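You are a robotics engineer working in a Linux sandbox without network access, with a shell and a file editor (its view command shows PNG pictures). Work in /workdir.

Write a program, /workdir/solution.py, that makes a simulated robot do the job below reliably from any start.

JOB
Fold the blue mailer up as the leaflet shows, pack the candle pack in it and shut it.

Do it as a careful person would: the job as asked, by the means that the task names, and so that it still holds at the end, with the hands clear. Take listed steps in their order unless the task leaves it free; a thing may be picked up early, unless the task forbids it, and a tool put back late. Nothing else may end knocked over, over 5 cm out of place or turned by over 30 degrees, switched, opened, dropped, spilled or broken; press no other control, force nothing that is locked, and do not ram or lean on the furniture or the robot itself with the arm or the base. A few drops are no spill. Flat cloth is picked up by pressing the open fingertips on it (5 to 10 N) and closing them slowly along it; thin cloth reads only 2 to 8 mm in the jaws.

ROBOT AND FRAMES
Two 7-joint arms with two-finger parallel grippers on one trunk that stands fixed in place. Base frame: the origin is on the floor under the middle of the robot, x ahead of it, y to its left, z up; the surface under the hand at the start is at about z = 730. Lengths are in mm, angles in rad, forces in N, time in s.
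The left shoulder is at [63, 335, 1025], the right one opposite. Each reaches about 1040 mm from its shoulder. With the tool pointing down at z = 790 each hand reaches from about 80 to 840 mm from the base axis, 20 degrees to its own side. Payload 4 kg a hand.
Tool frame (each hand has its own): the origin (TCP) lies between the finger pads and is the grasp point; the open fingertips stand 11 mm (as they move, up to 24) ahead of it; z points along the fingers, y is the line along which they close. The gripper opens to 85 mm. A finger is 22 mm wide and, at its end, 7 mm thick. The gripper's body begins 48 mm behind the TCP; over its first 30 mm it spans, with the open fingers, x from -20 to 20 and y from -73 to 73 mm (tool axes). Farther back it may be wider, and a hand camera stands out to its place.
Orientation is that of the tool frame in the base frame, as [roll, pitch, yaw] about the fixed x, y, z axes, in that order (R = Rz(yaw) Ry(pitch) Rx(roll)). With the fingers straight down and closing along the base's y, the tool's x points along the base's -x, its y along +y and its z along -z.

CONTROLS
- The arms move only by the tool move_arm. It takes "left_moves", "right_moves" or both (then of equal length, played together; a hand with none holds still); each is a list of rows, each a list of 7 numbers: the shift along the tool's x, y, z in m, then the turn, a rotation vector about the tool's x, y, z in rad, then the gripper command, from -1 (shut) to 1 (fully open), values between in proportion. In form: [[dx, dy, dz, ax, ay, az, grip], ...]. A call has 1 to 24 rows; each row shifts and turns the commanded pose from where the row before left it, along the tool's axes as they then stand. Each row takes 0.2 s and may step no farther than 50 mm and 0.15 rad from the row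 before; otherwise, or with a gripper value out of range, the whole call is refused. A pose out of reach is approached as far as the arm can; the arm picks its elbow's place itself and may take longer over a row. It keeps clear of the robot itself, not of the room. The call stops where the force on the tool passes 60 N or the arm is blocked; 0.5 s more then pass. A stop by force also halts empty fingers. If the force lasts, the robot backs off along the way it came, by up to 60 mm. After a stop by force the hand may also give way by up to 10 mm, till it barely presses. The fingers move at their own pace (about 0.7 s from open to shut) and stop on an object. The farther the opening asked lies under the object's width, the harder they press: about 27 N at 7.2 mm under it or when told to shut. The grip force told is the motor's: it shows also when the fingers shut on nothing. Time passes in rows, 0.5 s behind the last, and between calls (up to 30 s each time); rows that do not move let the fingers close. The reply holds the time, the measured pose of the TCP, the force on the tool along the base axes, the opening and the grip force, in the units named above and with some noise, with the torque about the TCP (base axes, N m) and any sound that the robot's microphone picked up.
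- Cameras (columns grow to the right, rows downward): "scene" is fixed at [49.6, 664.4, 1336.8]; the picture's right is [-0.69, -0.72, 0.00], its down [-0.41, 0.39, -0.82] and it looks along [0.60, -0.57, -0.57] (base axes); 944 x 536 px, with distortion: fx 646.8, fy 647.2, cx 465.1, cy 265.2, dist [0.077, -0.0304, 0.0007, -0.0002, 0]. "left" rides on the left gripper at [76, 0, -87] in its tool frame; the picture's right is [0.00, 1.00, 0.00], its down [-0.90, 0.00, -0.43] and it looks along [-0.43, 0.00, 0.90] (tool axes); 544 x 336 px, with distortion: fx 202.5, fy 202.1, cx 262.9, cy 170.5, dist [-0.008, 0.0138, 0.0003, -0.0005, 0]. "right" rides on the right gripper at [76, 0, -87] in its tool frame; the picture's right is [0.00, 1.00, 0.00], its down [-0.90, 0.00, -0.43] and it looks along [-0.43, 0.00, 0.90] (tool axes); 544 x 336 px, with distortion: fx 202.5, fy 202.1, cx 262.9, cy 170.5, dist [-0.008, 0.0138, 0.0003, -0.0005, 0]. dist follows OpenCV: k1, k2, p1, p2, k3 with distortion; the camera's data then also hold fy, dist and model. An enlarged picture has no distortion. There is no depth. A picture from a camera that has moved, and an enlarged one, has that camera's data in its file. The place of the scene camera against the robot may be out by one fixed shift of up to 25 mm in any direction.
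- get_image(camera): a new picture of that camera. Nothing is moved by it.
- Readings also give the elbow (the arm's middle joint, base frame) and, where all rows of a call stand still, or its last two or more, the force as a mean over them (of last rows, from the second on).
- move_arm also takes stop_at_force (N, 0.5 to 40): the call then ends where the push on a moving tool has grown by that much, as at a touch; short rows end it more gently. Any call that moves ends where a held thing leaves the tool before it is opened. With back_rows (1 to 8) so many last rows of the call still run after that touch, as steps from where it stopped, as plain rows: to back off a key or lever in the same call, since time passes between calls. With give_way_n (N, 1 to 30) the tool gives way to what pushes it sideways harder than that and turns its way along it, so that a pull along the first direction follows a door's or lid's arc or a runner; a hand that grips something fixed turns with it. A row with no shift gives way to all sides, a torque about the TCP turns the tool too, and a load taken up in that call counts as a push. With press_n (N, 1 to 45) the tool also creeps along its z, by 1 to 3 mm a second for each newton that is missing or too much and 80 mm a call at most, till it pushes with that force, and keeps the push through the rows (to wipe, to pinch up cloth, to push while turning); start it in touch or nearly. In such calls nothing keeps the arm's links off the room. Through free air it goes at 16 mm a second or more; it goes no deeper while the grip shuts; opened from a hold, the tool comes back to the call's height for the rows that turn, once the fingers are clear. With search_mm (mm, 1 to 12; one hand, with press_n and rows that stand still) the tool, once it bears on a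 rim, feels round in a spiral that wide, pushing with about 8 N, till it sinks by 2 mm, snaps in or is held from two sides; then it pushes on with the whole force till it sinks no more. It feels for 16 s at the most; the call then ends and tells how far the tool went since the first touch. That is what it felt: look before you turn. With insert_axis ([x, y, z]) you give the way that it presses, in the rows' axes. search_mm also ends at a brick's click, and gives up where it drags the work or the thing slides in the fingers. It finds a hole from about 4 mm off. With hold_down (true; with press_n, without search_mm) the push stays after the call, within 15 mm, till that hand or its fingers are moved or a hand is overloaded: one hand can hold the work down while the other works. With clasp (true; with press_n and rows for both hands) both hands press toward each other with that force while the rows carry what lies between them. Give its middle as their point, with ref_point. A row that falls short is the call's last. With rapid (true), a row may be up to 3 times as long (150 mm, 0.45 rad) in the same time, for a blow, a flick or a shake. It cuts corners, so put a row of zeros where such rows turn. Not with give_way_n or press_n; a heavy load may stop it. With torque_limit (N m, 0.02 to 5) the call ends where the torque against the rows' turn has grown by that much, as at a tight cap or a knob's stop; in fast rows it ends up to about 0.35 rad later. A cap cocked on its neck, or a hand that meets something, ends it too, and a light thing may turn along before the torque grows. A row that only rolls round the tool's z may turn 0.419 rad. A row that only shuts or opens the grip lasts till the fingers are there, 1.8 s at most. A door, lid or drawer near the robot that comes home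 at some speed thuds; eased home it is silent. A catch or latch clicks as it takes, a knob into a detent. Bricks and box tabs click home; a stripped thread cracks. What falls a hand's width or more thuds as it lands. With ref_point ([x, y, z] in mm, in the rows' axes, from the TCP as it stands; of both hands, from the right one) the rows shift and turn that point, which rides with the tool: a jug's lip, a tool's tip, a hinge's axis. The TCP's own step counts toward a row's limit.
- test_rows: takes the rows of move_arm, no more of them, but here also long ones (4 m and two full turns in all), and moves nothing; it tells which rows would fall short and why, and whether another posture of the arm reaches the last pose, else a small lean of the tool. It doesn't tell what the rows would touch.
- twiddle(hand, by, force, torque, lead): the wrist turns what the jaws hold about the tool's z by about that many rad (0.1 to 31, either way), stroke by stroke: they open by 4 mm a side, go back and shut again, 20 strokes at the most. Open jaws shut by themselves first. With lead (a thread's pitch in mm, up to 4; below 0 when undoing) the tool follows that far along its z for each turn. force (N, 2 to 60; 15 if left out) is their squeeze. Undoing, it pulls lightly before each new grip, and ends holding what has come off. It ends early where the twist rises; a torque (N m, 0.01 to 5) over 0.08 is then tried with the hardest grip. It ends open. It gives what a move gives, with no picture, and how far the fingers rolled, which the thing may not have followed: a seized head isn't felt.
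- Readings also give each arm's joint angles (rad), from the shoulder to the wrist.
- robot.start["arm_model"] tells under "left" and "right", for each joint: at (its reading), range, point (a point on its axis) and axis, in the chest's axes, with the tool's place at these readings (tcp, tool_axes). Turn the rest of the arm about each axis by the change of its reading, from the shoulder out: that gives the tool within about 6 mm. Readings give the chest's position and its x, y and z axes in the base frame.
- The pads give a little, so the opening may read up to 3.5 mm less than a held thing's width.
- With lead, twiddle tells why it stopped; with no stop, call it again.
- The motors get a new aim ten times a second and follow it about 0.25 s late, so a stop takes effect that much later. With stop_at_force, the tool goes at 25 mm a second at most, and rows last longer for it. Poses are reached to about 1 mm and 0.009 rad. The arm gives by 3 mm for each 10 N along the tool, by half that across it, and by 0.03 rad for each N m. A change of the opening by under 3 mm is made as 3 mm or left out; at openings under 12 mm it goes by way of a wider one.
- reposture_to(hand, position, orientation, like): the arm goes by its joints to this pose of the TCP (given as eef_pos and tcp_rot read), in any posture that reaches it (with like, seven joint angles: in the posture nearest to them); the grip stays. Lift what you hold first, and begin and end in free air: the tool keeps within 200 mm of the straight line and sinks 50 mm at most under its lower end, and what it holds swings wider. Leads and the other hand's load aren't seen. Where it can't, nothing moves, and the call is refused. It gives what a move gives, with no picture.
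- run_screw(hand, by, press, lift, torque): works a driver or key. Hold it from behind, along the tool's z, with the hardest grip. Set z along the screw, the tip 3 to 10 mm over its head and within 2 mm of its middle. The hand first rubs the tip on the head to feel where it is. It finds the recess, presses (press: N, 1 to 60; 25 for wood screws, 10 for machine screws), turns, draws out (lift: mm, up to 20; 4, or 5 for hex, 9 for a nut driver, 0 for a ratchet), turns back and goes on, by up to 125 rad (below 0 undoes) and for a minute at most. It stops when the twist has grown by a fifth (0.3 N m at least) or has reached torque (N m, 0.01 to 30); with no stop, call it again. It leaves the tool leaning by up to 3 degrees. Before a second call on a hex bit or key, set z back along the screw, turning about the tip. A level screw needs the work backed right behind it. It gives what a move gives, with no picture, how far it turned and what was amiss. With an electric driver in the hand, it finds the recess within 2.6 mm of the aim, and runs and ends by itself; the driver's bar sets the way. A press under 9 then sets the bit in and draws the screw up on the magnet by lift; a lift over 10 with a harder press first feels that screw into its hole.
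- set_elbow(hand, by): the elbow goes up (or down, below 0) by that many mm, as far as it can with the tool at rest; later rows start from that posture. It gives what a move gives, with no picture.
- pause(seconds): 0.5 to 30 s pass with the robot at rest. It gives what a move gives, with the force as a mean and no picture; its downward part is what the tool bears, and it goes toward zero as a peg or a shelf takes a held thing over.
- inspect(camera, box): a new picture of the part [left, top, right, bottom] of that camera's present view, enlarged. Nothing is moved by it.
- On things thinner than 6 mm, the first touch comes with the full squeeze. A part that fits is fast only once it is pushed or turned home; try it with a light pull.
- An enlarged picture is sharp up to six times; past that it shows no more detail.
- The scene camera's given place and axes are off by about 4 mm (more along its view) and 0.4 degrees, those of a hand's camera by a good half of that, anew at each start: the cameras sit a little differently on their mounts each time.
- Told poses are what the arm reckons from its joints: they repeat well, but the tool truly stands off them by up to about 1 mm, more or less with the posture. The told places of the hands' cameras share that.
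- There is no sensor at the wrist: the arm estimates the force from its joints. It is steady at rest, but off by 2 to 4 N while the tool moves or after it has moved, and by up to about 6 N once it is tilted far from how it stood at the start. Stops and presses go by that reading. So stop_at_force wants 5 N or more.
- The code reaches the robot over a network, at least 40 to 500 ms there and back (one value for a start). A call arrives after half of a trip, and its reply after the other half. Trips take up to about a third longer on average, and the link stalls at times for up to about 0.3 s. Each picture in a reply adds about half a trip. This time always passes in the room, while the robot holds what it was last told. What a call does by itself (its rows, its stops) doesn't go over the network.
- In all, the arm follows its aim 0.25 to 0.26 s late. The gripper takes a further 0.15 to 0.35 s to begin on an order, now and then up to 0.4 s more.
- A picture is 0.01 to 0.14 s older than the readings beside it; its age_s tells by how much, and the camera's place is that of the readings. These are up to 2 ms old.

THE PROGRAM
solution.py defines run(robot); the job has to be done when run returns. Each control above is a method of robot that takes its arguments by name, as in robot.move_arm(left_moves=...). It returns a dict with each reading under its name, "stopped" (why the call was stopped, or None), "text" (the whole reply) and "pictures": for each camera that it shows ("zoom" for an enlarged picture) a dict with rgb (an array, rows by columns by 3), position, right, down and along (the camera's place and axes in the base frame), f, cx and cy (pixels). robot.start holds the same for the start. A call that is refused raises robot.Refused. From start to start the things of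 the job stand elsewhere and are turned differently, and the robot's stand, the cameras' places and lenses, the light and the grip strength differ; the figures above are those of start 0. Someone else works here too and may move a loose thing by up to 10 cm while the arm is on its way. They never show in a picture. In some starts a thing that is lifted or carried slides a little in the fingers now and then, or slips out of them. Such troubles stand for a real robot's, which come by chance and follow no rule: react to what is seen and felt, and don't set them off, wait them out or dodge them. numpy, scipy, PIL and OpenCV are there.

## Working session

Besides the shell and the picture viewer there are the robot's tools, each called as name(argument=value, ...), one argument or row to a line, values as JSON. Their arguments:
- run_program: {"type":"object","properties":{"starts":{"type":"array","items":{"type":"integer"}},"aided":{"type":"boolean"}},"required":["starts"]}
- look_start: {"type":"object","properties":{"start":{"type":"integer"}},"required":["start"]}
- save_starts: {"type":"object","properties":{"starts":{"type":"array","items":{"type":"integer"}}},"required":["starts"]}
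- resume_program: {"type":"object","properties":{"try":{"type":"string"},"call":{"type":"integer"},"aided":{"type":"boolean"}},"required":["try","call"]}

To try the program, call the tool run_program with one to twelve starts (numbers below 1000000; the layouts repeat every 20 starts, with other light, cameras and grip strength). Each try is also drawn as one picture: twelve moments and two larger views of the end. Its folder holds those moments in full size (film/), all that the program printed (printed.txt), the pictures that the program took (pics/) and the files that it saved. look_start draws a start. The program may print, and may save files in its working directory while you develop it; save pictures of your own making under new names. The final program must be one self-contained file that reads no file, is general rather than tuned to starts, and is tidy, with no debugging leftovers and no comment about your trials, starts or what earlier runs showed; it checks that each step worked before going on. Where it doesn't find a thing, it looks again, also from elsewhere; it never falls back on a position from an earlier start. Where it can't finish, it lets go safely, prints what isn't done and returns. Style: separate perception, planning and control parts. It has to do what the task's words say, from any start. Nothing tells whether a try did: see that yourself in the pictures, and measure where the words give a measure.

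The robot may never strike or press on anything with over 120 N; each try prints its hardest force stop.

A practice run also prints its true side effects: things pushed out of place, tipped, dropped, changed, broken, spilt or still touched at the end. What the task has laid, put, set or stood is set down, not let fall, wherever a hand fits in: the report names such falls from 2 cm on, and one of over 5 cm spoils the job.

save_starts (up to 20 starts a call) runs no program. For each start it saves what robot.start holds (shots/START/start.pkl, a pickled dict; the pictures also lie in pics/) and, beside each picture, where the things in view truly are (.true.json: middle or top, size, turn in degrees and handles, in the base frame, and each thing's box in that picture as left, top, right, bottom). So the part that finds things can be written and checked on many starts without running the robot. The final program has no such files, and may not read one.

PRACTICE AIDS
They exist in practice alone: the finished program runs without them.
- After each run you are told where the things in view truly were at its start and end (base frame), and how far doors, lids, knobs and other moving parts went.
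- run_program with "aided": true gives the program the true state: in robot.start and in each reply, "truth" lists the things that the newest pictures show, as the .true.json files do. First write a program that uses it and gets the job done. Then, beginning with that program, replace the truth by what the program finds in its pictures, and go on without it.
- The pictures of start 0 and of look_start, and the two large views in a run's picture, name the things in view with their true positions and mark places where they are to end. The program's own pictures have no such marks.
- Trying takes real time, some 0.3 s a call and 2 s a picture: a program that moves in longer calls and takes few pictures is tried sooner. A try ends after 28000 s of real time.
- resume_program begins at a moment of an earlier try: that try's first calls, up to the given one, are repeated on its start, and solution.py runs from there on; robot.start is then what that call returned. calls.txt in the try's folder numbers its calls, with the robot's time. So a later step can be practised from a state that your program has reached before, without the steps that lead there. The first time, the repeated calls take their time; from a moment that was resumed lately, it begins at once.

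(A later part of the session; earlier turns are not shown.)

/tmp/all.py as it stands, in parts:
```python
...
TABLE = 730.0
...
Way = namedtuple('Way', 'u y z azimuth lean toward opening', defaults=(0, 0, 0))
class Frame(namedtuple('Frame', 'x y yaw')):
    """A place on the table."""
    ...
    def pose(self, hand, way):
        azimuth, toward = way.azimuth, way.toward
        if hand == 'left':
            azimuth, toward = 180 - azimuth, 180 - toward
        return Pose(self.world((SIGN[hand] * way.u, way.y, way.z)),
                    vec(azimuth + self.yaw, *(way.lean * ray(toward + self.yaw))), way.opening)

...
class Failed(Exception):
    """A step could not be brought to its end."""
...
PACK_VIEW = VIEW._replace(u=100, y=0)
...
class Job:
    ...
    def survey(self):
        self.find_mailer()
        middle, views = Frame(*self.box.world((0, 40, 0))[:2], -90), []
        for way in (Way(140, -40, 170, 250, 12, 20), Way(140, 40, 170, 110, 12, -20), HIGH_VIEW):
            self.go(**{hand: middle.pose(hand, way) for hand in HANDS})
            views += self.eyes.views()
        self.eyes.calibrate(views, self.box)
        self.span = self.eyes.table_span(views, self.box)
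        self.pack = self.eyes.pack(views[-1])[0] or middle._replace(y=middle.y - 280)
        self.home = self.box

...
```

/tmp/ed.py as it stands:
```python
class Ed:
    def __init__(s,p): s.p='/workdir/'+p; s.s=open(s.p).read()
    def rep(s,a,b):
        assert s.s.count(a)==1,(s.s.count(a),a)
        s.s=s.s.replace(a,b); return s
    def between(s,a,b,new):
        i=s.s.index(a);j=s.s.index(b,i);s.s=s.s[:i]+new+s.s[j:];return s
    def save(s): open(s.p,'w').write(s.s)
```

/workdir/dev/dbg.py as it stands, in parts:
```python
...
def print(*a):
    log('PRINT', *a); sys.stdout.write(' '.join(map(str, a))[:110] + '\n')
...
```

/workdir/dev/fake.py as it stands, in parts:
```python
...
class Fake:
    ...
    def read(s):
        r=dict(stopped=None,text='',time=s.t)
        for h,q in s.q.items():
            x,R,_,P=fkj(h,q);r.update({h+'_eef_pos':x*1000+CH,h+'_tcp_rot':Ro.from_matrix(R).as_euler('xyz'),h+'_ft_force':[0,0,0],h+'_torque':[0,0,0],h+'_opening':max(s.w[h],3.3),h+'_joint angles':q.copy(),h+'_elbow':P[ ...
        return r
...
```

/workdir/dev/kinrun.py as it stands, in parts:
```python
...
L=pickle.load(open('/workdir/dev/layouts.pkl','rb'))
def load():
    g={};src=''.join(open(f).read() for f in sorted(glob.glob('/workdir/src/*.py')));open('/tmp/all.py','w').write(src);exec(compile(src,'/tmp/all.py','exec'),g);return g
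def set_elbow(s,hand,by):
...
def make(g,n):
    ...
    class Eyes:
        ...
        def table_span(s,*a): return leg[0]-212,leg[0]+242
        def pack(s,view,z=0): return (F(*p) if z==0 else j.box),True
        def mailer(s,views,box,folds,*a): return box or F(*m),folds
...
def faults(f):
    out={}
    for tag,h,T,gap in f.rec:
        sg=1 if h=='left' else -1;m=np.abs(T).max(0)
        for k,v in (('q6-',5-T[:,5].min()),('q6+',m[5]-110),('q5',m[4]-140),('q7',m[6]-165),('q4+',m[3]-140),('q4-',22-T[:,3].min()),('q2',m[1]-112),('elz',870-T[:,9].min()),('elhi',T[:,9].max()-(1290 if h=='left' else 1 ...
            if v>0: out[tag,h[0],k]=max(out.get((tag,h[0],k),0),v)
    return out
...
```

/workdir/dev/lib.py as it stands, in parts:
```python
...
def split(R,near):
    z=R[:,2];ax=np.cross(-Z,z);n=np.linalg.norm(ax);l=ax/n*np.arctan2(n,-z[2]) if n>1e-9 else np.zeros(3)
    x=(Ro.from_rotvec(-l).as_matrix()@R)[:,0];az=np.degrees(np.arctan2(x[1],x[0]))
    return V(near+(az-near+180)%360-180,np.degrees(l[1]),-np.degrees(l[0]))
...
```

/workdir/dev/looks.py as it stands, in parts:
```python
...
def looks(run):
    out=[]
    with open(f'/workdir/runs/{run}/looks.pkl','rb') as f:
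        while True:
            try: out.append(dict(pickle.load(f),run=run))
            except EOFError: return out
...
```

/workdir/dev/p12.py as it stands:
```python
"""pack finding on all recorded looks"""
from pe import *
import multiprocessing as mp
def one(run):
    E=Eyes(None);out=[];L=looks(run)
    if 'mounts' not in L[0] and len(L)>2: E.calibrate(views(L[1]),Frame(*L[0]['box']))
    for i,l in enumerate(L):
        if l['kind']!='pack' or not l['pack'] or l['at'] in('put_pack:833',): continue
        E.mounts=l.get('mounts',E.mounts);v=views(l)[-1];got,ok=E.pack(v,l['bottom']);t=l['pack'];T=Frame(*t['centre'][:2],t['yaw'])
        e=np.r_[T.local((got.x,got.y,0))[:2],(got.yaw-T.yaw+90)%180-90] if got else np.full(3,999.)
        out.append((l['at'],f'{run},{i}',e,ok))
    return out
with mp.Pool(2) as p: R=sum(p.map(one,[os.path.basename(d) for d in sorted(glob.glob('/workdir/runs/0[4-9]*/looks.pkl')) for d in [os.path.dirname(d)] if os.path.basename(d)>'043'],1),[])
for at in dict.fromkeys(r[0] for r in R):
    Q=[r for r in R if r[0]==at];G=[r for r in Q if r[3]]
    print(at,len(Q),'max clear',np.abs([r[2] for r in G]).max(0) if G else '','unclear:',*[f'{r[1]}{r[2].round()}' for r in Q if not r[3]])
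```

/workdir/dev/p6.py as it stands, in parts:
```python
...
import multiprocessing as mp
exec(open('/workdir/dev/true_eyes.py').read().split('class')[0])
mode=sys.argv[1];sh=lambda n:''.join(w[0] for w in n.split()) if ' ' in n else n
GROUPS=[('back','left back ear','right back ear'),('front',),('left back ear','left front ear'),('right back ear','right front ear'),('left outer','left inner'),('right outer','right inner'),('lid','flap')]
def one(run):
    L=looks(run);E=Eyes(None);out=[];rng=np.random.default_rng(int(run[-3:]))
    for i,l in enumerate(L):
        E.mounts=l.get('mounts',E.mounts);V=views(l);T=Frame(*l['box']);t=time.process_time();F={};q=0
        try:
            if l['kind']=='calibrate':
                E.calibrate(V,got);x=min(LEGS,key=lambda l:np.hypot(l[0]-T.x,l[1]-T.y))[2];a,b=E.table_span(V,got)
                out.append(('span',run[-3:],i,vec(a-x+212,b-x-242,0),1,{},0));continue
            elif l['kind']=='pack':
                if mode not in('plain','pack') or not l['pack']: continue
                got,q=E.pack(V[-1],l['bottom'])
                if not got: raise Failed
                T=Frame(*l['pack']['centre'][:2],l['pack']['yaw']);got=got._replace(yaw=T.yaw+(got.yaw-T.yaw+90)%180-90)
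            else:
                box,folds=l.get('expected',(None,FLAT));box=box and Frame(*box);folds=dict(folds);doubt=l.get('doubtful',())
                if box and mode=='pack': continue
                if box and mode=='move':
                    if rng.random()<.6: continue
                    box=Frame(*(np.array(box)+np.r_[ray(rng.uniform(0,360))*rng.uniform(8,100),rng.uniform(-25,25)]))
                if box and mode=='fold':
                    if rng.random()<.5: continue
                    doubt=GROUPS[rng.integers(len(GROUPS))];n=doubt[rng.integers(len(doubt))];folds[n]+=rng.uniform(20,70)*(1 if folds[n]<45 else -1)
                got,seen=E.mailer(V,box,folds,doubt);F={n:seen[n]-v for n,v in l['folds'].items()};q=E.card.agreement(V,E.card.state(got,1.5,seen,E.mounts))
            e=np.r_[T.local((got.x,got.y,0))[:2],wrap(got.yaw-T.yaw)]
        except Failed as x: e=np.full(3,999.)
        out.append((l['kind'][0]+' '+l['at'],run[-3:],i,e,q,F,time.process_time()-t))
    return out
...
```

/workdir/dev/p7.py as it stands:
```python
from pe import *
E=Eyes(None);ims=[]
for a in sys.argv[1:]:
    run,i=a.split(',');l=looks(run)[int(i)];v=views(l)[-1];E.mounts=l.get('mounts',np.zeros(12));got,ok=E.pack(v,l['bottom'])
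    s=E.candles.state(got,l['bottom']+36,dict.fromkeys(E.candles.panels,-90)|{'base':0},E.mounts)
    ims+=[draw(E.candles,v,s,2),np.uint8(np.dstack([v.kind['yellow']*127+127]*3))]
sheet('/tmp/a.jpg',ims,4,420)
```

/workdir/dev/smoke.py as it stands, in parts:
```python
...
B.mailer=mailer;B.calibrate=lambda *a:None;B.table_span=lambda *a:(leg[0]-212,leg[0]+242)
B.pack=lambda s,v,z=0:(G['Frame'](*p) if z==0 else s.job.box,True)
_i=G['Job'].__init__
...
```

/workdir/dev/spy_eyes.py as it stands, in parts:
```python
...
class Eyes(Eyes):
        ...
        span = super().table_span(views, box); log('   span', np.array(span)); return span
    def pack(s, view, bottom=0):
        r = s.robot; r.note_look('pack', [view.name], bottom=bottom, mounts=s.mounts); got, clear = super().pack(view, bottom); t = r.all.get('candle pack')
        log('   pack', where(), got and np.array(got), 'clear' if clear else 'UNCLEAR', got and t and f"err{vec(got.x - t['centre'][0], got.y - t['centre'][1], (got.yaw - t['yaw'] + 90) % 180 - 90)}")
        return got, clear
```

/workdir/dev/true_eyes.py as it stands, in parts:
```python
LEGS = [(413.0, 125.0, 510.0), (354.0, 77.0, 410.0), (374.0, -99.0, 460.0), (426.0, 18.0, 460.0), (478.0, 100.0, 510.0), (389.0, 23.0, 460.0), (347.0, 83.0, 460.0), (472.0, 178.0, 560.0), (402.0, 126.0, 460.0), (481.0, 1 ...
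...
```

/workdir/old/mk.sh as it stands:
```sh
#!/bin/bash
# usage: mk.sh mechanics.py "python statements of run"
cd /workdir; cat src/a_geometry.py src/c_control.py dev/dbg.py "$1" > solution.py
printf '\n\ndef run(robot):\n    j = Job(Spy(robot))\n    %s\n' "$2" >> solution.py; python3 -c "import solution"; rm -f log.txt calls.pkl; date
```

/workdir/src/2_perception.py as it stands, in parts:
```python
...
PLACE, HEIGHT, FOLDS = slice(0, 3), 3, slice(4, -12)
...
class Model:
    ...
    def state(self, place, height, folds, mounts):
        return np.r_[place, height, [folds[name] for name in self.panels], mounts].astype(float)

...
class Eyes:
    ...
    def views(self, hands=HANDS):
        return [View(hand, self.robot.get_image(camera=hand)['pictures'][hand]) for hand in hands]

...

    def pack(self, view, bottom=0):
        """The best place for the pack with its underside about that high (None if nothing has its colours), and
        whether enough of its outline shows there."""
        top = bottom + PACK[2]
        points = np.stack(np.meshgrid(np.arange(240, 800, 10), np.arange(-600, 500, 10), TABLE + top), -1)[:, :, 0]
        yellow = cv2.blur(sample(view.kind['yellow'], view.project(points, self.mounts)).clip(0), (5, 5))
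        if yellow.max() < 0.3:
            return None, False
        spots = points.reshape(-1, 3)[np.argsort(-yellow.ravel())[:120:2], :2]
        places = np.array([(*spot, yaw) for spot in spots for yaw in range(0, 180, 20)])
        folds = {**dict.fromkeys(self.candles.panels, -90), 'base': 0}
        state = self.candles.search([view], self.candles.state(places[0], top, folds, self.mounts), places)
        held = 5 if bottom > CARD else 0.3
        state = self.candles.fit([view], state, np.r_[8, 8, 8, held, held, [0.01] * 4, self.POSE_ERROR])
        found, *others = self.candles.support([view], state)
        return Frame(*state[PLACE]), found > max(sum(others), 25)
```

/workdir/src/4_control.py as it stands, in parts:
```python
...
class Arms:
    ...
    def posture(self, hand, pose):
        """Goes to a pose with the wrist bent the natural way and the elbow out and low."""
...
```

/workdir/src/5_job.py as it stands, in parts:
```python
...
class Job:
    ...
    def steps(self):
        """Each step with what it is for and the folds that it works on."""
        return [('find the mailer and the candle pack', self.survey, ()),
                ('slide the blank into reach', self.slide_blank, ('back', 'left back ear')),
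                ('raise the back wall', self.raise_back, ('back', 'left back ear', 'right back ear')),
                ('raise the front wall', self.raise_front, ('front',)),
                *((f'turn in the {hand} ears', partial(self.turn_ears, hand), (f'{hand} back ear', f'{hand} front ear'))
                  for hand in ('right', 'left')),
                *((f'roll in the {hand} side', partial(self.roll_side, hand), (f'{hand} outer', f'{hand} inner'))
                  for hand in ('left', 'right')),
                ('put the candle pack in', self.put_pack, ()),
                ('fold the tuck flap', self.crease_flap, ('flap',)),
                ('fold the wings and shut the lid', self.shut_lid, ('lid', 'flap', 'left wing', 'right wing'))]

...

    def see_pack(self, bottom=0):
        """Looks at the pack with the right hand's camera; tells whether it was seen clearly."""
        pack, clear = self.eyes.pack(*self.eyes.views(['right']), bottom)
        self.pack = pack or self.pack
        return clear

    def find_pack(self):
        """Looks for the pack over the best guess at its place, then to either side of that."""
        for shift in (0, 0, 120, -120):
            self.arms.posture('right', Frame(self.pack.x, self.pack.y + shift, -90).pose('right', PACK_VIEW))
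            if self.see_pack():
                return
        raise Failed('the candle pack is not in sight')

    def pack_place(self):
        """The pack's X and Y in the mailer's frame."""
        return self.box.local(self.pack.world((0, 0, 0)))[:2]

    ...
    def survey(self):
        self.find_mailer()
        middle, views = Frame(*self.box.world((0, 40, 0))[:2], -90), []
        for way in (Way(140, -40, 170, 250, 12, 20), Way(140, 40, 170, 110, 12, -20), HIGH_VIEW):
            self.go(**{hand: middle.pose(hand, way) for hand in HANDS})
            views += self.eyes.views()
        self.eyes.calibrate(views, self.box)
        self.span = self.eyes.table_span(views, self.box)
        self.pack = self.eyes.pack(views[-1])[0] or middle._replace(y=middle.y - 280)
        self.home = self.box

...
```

View /tmp/a.jpg

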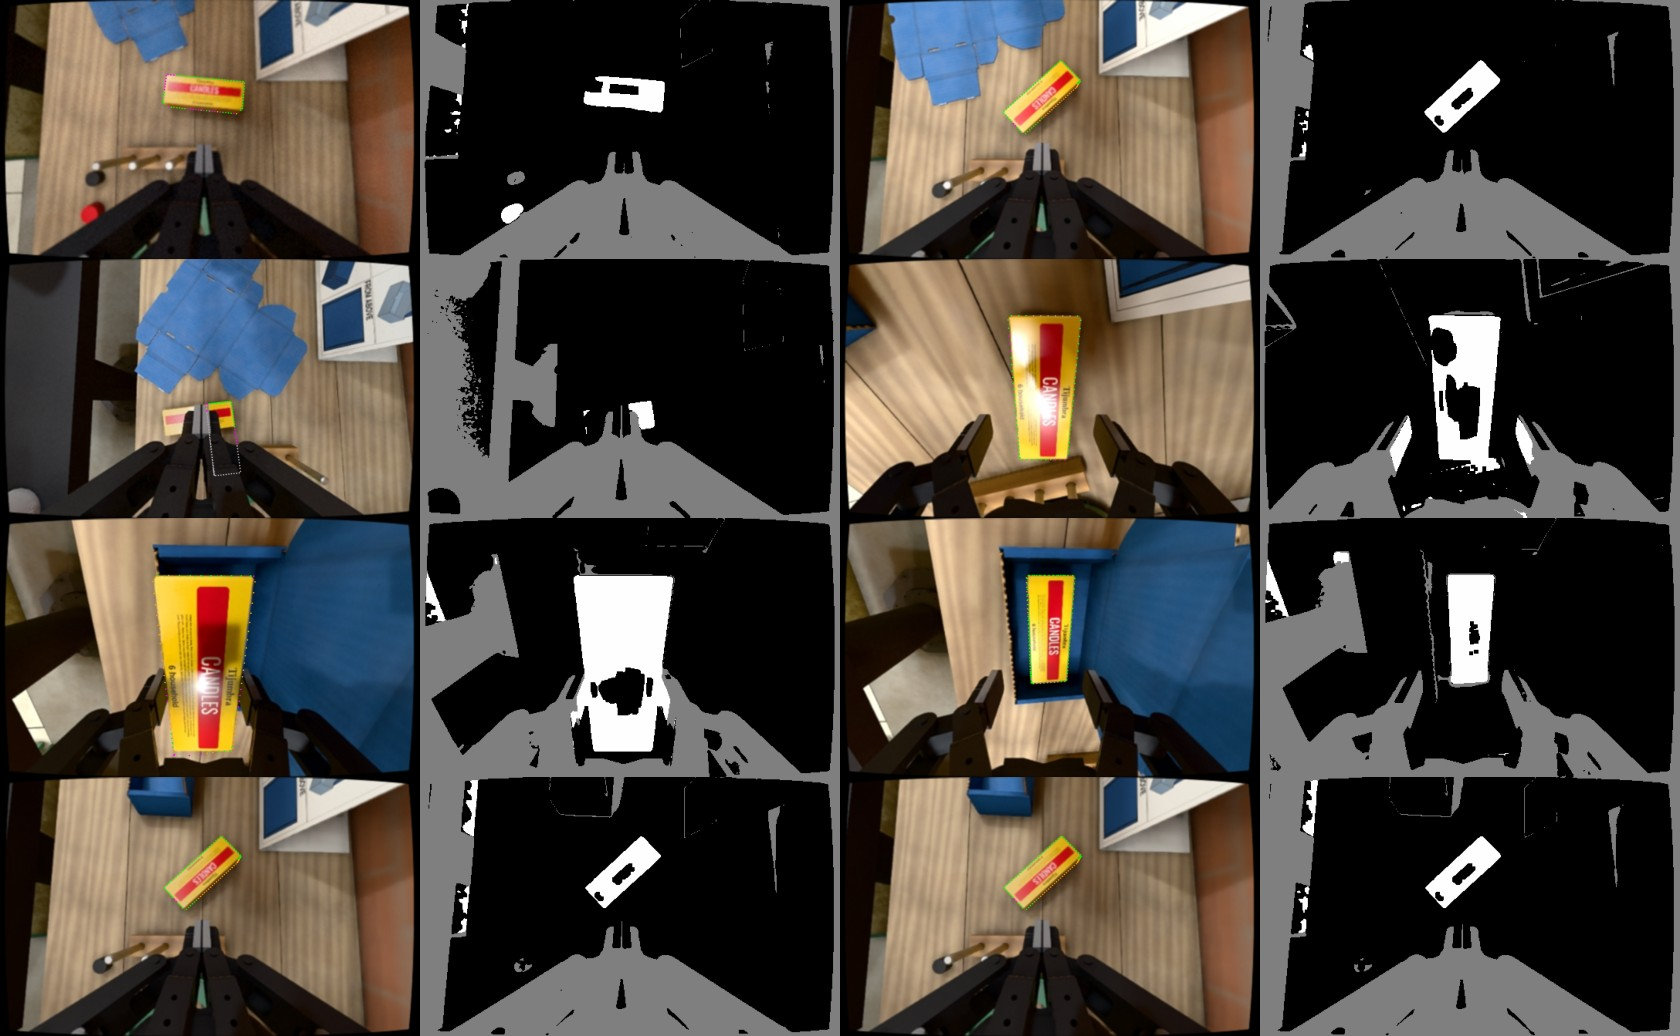

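```bash
cd /workdir/dev && python3 - <<'EOF'
from ed import Ed
e=Ed('src/2_perception.py')
e.rep("def pack(self, view, bottom=0):","def pack(self, view, span, bottom=0):")
e.rep("""        points = np.stack(np.meshgrid(np.arange(240, 800, 10), np.arange(-600, 500, 10), TABLE + top), -1)[:, :, 0]
""","""        xs, ys = np.arange(span[0] + 20, span[1] + 80, 10), np.arange(-600, 500, 10)
        points = np.stack(np.broadcast_arrays(xs, ys[:, None], TABLE + top), -1)
""")
e.save()
e=Ed('src/5_job.py')
e.rep("""        pack, clear = self.eyes.pack(*self.eyes.views(['right']), bottom)
        self.pack = pack or self.pack
""","""        pack, clear = self.eyes.pack(*self.eyes.views(['right']), self.span, bottom)
        self.pack = pack if clear else self.pack
""")
e.rep('''"""Looks for the pack over the best guess at its place, then to either side of that."""
        for shift in (0, 0, 120, -120):''','''"""Looks for the pack where it was last seen, then from either side of that."""
        for shift in (0, 110, -110):''')
e.rep("self.eyes.pack(views[-1])[0]","self.eyes.pack(views[-1], self.span)[0]")
e.save()
Ed('dev/spy_eyes.py').rep("def pack(s, view, bottom=0)","def pack(s, view, span, bottom=0)").rep("super().pack(view, bottom)","super().pack(view, span, bottom)").rep("bottom=bottom, mounts","bottom=bottom, span=span, mounts").save()
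Ed('dev/kinrun.py').rep("def pack(s,view,z=0)","def pack(s,view,span,z=0)").save()
Ed('dev/smoke.py').rep("lambda s,v,z=0","lambda s,v,span,z=0").save()
Ed('dev/p12.py').rep("E.pack(v,l['bottom'])","E.pack(v,span,l['bottom'])").rep("L=looks(run)\n","L=looks(run);x=min(LEGS,key=lambda l:np.hypot(l[0]-L[0]['box'][0],l[1]-L[0]['box'][1]))[2];span=x-212,x+242\n").rep("def one(","exec(open('/workdir/dev/true_eyes.py').read().split('class')[0])\ndef one(").save()
Ed('dev/p7.py').rep("E.pack(v,l['bottom'])","E.pack(v,l.get('span',(260,750)),l['bottom'])").save()
Ed('dev/p6.py').rep("E.pack(V[-1],l['bottom'])","E.pack(V[-1],l.get('span',(260,750)),l['bottom'])").save()
EOF
python3 p12.py; cd ..; python3 dev/scan.py | grep "find_pack\|shut_lid\|^t \|posture"; dev/mk.sh spy && python3 dev/smoke.py | tail -2
```

```text
survey:644 8 max clear [2.5 0.5 0.5] unclear: 043_start212,2[ 93. 561. -29.]
slide_blank:649 8 max clear [2.4 0.5 0.8] unclear: 043_start212,4[ 47. -47.  90.]
take_pack:841 7 max clear [2.6 0.2 1. ] unclear: 043_start202,30[ 0. -1. -0.] 043_start203,33[-46.  48.  89.] 043_start212,33[ 78. -46. -61.] 043_start218,33[ 2. -0.  0.]
take_pack:846 7 max clear [2.1 1.  0.8] unclear:
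put_pack:826 7 max clear [0.8 1.4 0.4] unclear:
survey:1037 6 max clear [2.  3.1 1.8] unclear:
find_pack:964 32 max clear [4.5 2.5 1. ] unclear: 044_start206,38[0. 2. 2.]
bring_pack:1239 6 max clear [0.8 0.7 0.4] unclear:
put_pack:1222 6 max clear [0.5 1.9 0.4] unclear:
put_pack:1230 6 max clear [0.9 1.  0.7] unclear:
t 512.3999999999997
postures 20.0 [ -44.   70. -102.   98.   51.   82.  -43.   29.] [ -79.   60. -118.   32.   34.   30. -174. -168.] [  8.  85. -57. 131.  91. 111.  41. 174.]
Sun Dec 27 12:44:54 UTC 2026
PRINT The mailer is folded, packed and shut.
```

```bash
cd /workdir/dev && python3 - <<'EOF'
from ed import Ed
e=Ed('src/2_perception.py')
e.rep('''"""The best place for the pack with its underside about that high (None if nothing has its colours), and
        whether enough of its outline shows there."""''','''"""The place of the pack, with its underside about that high; None unless most of its outline shows."""''')
e.rep("""        if yellow.max() < 0.3:
            return None, False
""","")
e.rep("return Frame(*state[PLACE]), found > max(sum(others), 25)","return Frame(*state[PLACE]) if found > max(sum(others), 25) else None")
e.save()
e=Ed('src/5_job.py')
e.between("    def see_pack(","    def pack_place",'''    def see_pack(self, bottom=0):
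        """Looks at the pack with the right hand's camera; tells whether it was seen."""
        pack = self.eyes.pack(*self.eyes.views(['right']), self.span, bottom)
        self.pack = pack or self.pack
        return bool(pack)

    def find_pack(self):
        """Looks for the pack where it was last seen, then from several places along the table."""
        others = [Frame(np.mean(self.span), self.home.y - by, 0) for by in (250, 130, 370, 0)]
        for place in filter(None, [self.pack, *others]):
            self.arms.posture('right', place._replace(yaw=-90).pose('right', PACK_VIEW))
            if self.see_pack():
                return
        raise Failed('the candle pack is not in sight')

''')
e.rep("        self.pack = self.eyes.pack(views[-1], self.span)[0] or middle._replace(y=middle.y - 280)\n","")
e.rep("('find the mailer and the candle pack', self.survey","('find the mailer', self.survey")
e.save()
Ed('dev/spy_eyes.py').rep("got, clear = super()","got = clear = super()").rep("return got, clear","return got").save()
Ed('dev/kinrun.py').rep("return (F(*p) if z==0 else j.box),True","return F(*p) if z==0 else j.box").save()
Ed('dev/smoke.py').rep("s.job.box,True)","s.job.box)").save()
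Ed('dev/p12.py').rep("got,ok=E.pack","got=ok=E.pack").save()
Ed('dev/p7.py').rep("got,ok=E.pack(v,l.get('span',(260,750)),l['bottom'])","got=E.pack(v,l.get('span',(260,750)),l['bottom']) or Frame(*l['pack']['centre'][:2],l['pack']['yaw'])").save()
Ed('dev/p6.py').rep("got,q=E.pack(V[-1],l.get('span',(260,750)),l['bottom'])","got=E.pack(V[-1],l.get('span',(260,750)),l['bottom']);q=1").save()
EOF
python3 p12.py; cd ..; python3 dev/scan.py | grep "find_pack\|shut_lid\|^t \|posture"; dev/mk.sh spy && python3 dev/smoke.py | tail -2
```

```text
survey:644 8 max clear [2.5 0.5 0.5] unclear: 043_start212,2[999. 999. 999.]
slide_blank:649 8 max clear [2.4 0.5 0.8] unclear: 043_start212,4[999. 999. 999.]
take_pack:841 7 max clear [2.6 0.2 1. ] unclear: 043_start202,30[999. 999. 999.] 043_start203,33[999. 999. 999.] 043_start212,33[999. 999. 999.] 043_start218,33[999. 999. 999.]
take_pack:846 7 max clear [2.1 1.  0.8] unclear:
put_pack:826 7 max clear [0.8 1.4 0.4] unclear:
survey:1037 6 max clear [2.  3.1 1.8] unclear:
find_pack:964 32 max clear [4.5 2.5 1. ] unclear: 044_start206,38[999. 999. 999.]
bring_pack:1239 6 max clear [0.8 0.7 0.4] unclear:
put_pack:1222 6 max clear [0.5 1.9 0.4] unclear:
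put_pack:1230 6 max clear [0.9 1.  0.7] unclear:
t 511.7999999999997
postures 20.0 [ -44.   70. -102.   99.   51.   82.  -45.   29.] [ -79.   60. -118.   32.   34.   30. -174. -168.] [  8.  85. -57. 131.  91. 111.  41. 174.]
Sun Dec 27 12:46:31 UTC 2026
PRINT The mailer is folded, packed and shut.
```

```bash
cd /workdir/dev && python3 - <<'EOF'
from kinrun import *
g=load()
for n in (1,2,6,14,19):
    f,j=make(g,n);j.survey()
    print(n,L[n][2],[(T[np.argmax(T[:,9]),7:10],T[-1,9].round()) for tag,h,T,gap in f.rec if h=='left'])
EOF
```

```text
1 (410.0, -315.0) [(array([ 276.,  670., 1146.]), np.float64(1134.0)), (array([ 276.,  563., 1301.]), np.float64(1301.0)), (array([ 268.,  585., 1287.]), np.float64(1129.0))]
2 (460.0, -365.0) [(array([ 417.,  494., 1176.]), np.float64(1172.0)), (array([ 366.,  415., 1302.]), np.float64(1302.0)), (array([ 363.,  437., 1297.]), np.float64(1193.0))]
6 (460.0, -265.0) [(array([ 275.,  671., 1146.]), np.float64(1132.0)), (array([ 265.,  570., 1303.]), np.float64(1303.0)), (array([ 257.,  593., 1288.]), np.float64(1126.0))]
14 (410.0, -365.0) [(array([ 346.,  612., 1151.]), np.float64(1148.0)), (array([ 287.,  535., 1315.]), np.float64(1315.0)), (array([ 280.,  559., 1302.]), np.float64(1143.0))]
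19 (510.0, -215.0) [(array([ 272.,  676., 1139.]), np.float64(1077.0)), (array([ 278.,  651., 1188.]), np.float64(1188.0)), (array([ 269.,  662., 1178.]), np.float64(1091.0))]
```

```bash
cd /workdir/dev && python3 - <<'EOF'
from kinrun import *
import re
load();src=open('/tmp/all.py').read()
for w in ("Way(140, 40, 170, 110, 12, -20)","Way(140, 40, 170, 110, 20, -10)","Way(150, 40, 160, 120, 20, 0)","Way(140, 40, 170, 115, 22, 15)"):
    g={};exec(compile(src.replace("Way(140, 40, 170, 110, 12, -20)",w),'/tmp/all.py','exec'),g);out=[]
    for n in (1,2,6,14,19,7,3):
        f,j=make(g,n);j.survey()
        out.append((max(T[:,9].max() for tag,h,T,gap in f.rec if h=='left').round(),{k[1:]:round(v) for k,v in faults(f).items()}))
    print(w,out)
EOF
```

```text
Way(140, 40, 170, 110, 12, -20) [(np.float64(1301.0), {('l', 'elhi'): 11}), (np.float64(1302.0), {('l', 'elhi'): 12}), (np.float64(1303.0), {('l', 'elhi'): 13}), (np.float64(1315.0), {('l', 'elhi'): 25}), (np.float64(1188.0), {('l', 'q6+'): 1}), (np.float64(1202.0), {}), (np.float64(1289.0), {})]
Way(140, 40, 170, 110, 20, -10) [(np.float64(1266.0), {}), (np.float64(1283.0), {}), (np.float64(1267.0), {}), (np.float64(1282.0), {}), (np.float64(1160.0), {('l', 'q6+'): 1}), (np.float64(1174.0), {}), (np.float64(1257.0), {})]
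Way(150, 40, 160, 120, 20, 0) [(np.float64(1238.0), {}), (np.float64(1257.0), {}), (np.float64(1238.0), {}), (np.float64(1252.0), {}), (np.float64(1143.0), {('l', 'q6+'): 1}), (np.float64(1155.0), {}), (np.float64(1230.0), {})]
Way(140, 40, 170, 115, 22, 15) [(np.float64(1242.0), {}), (np.float64(1249.0), {}), (np.float64(1243.0), {}), (np.float64(1253.0), {}), (np.float64(1156.0), {('l', 'q6+'): 1}), (np.float64(1165.0), {}), (np.float64(1232.0), {})]
```

```bash
cd /workdir && wc -l src/*.py && cat dev/mk.sh
```

```text
  149 src/1_geometry.py
  321 src/2_perception.py
  261 src/3_planning.py
  124 src/4_control.py
  493 src/5_job.py
 1348 total
#!/bin/bash
# usage: mk.sh true|spy|final ["python statements before j.run"] [first step]
cd /workdir
if [ $1 = final ]; then cat src/*.py > solution.py; else
cat src/*.py dev/dbg.py dev/$1_eyes.py > solution.py
printf '\n\ndef run(robot):\n    spy = Spy(robot, %s); j = spy.job = Job(spy)\n    %s\n    try: j.run(%s)\n    except Exception: log(traceback.format_exc()); raise\n' "${4:-0}" "${2:-pass}" "${3:-0}" >> solution.py; fi
python3 -c "import solution"; rm -rf log.txt calls.pkl looks.pkl __pycache__; date
```

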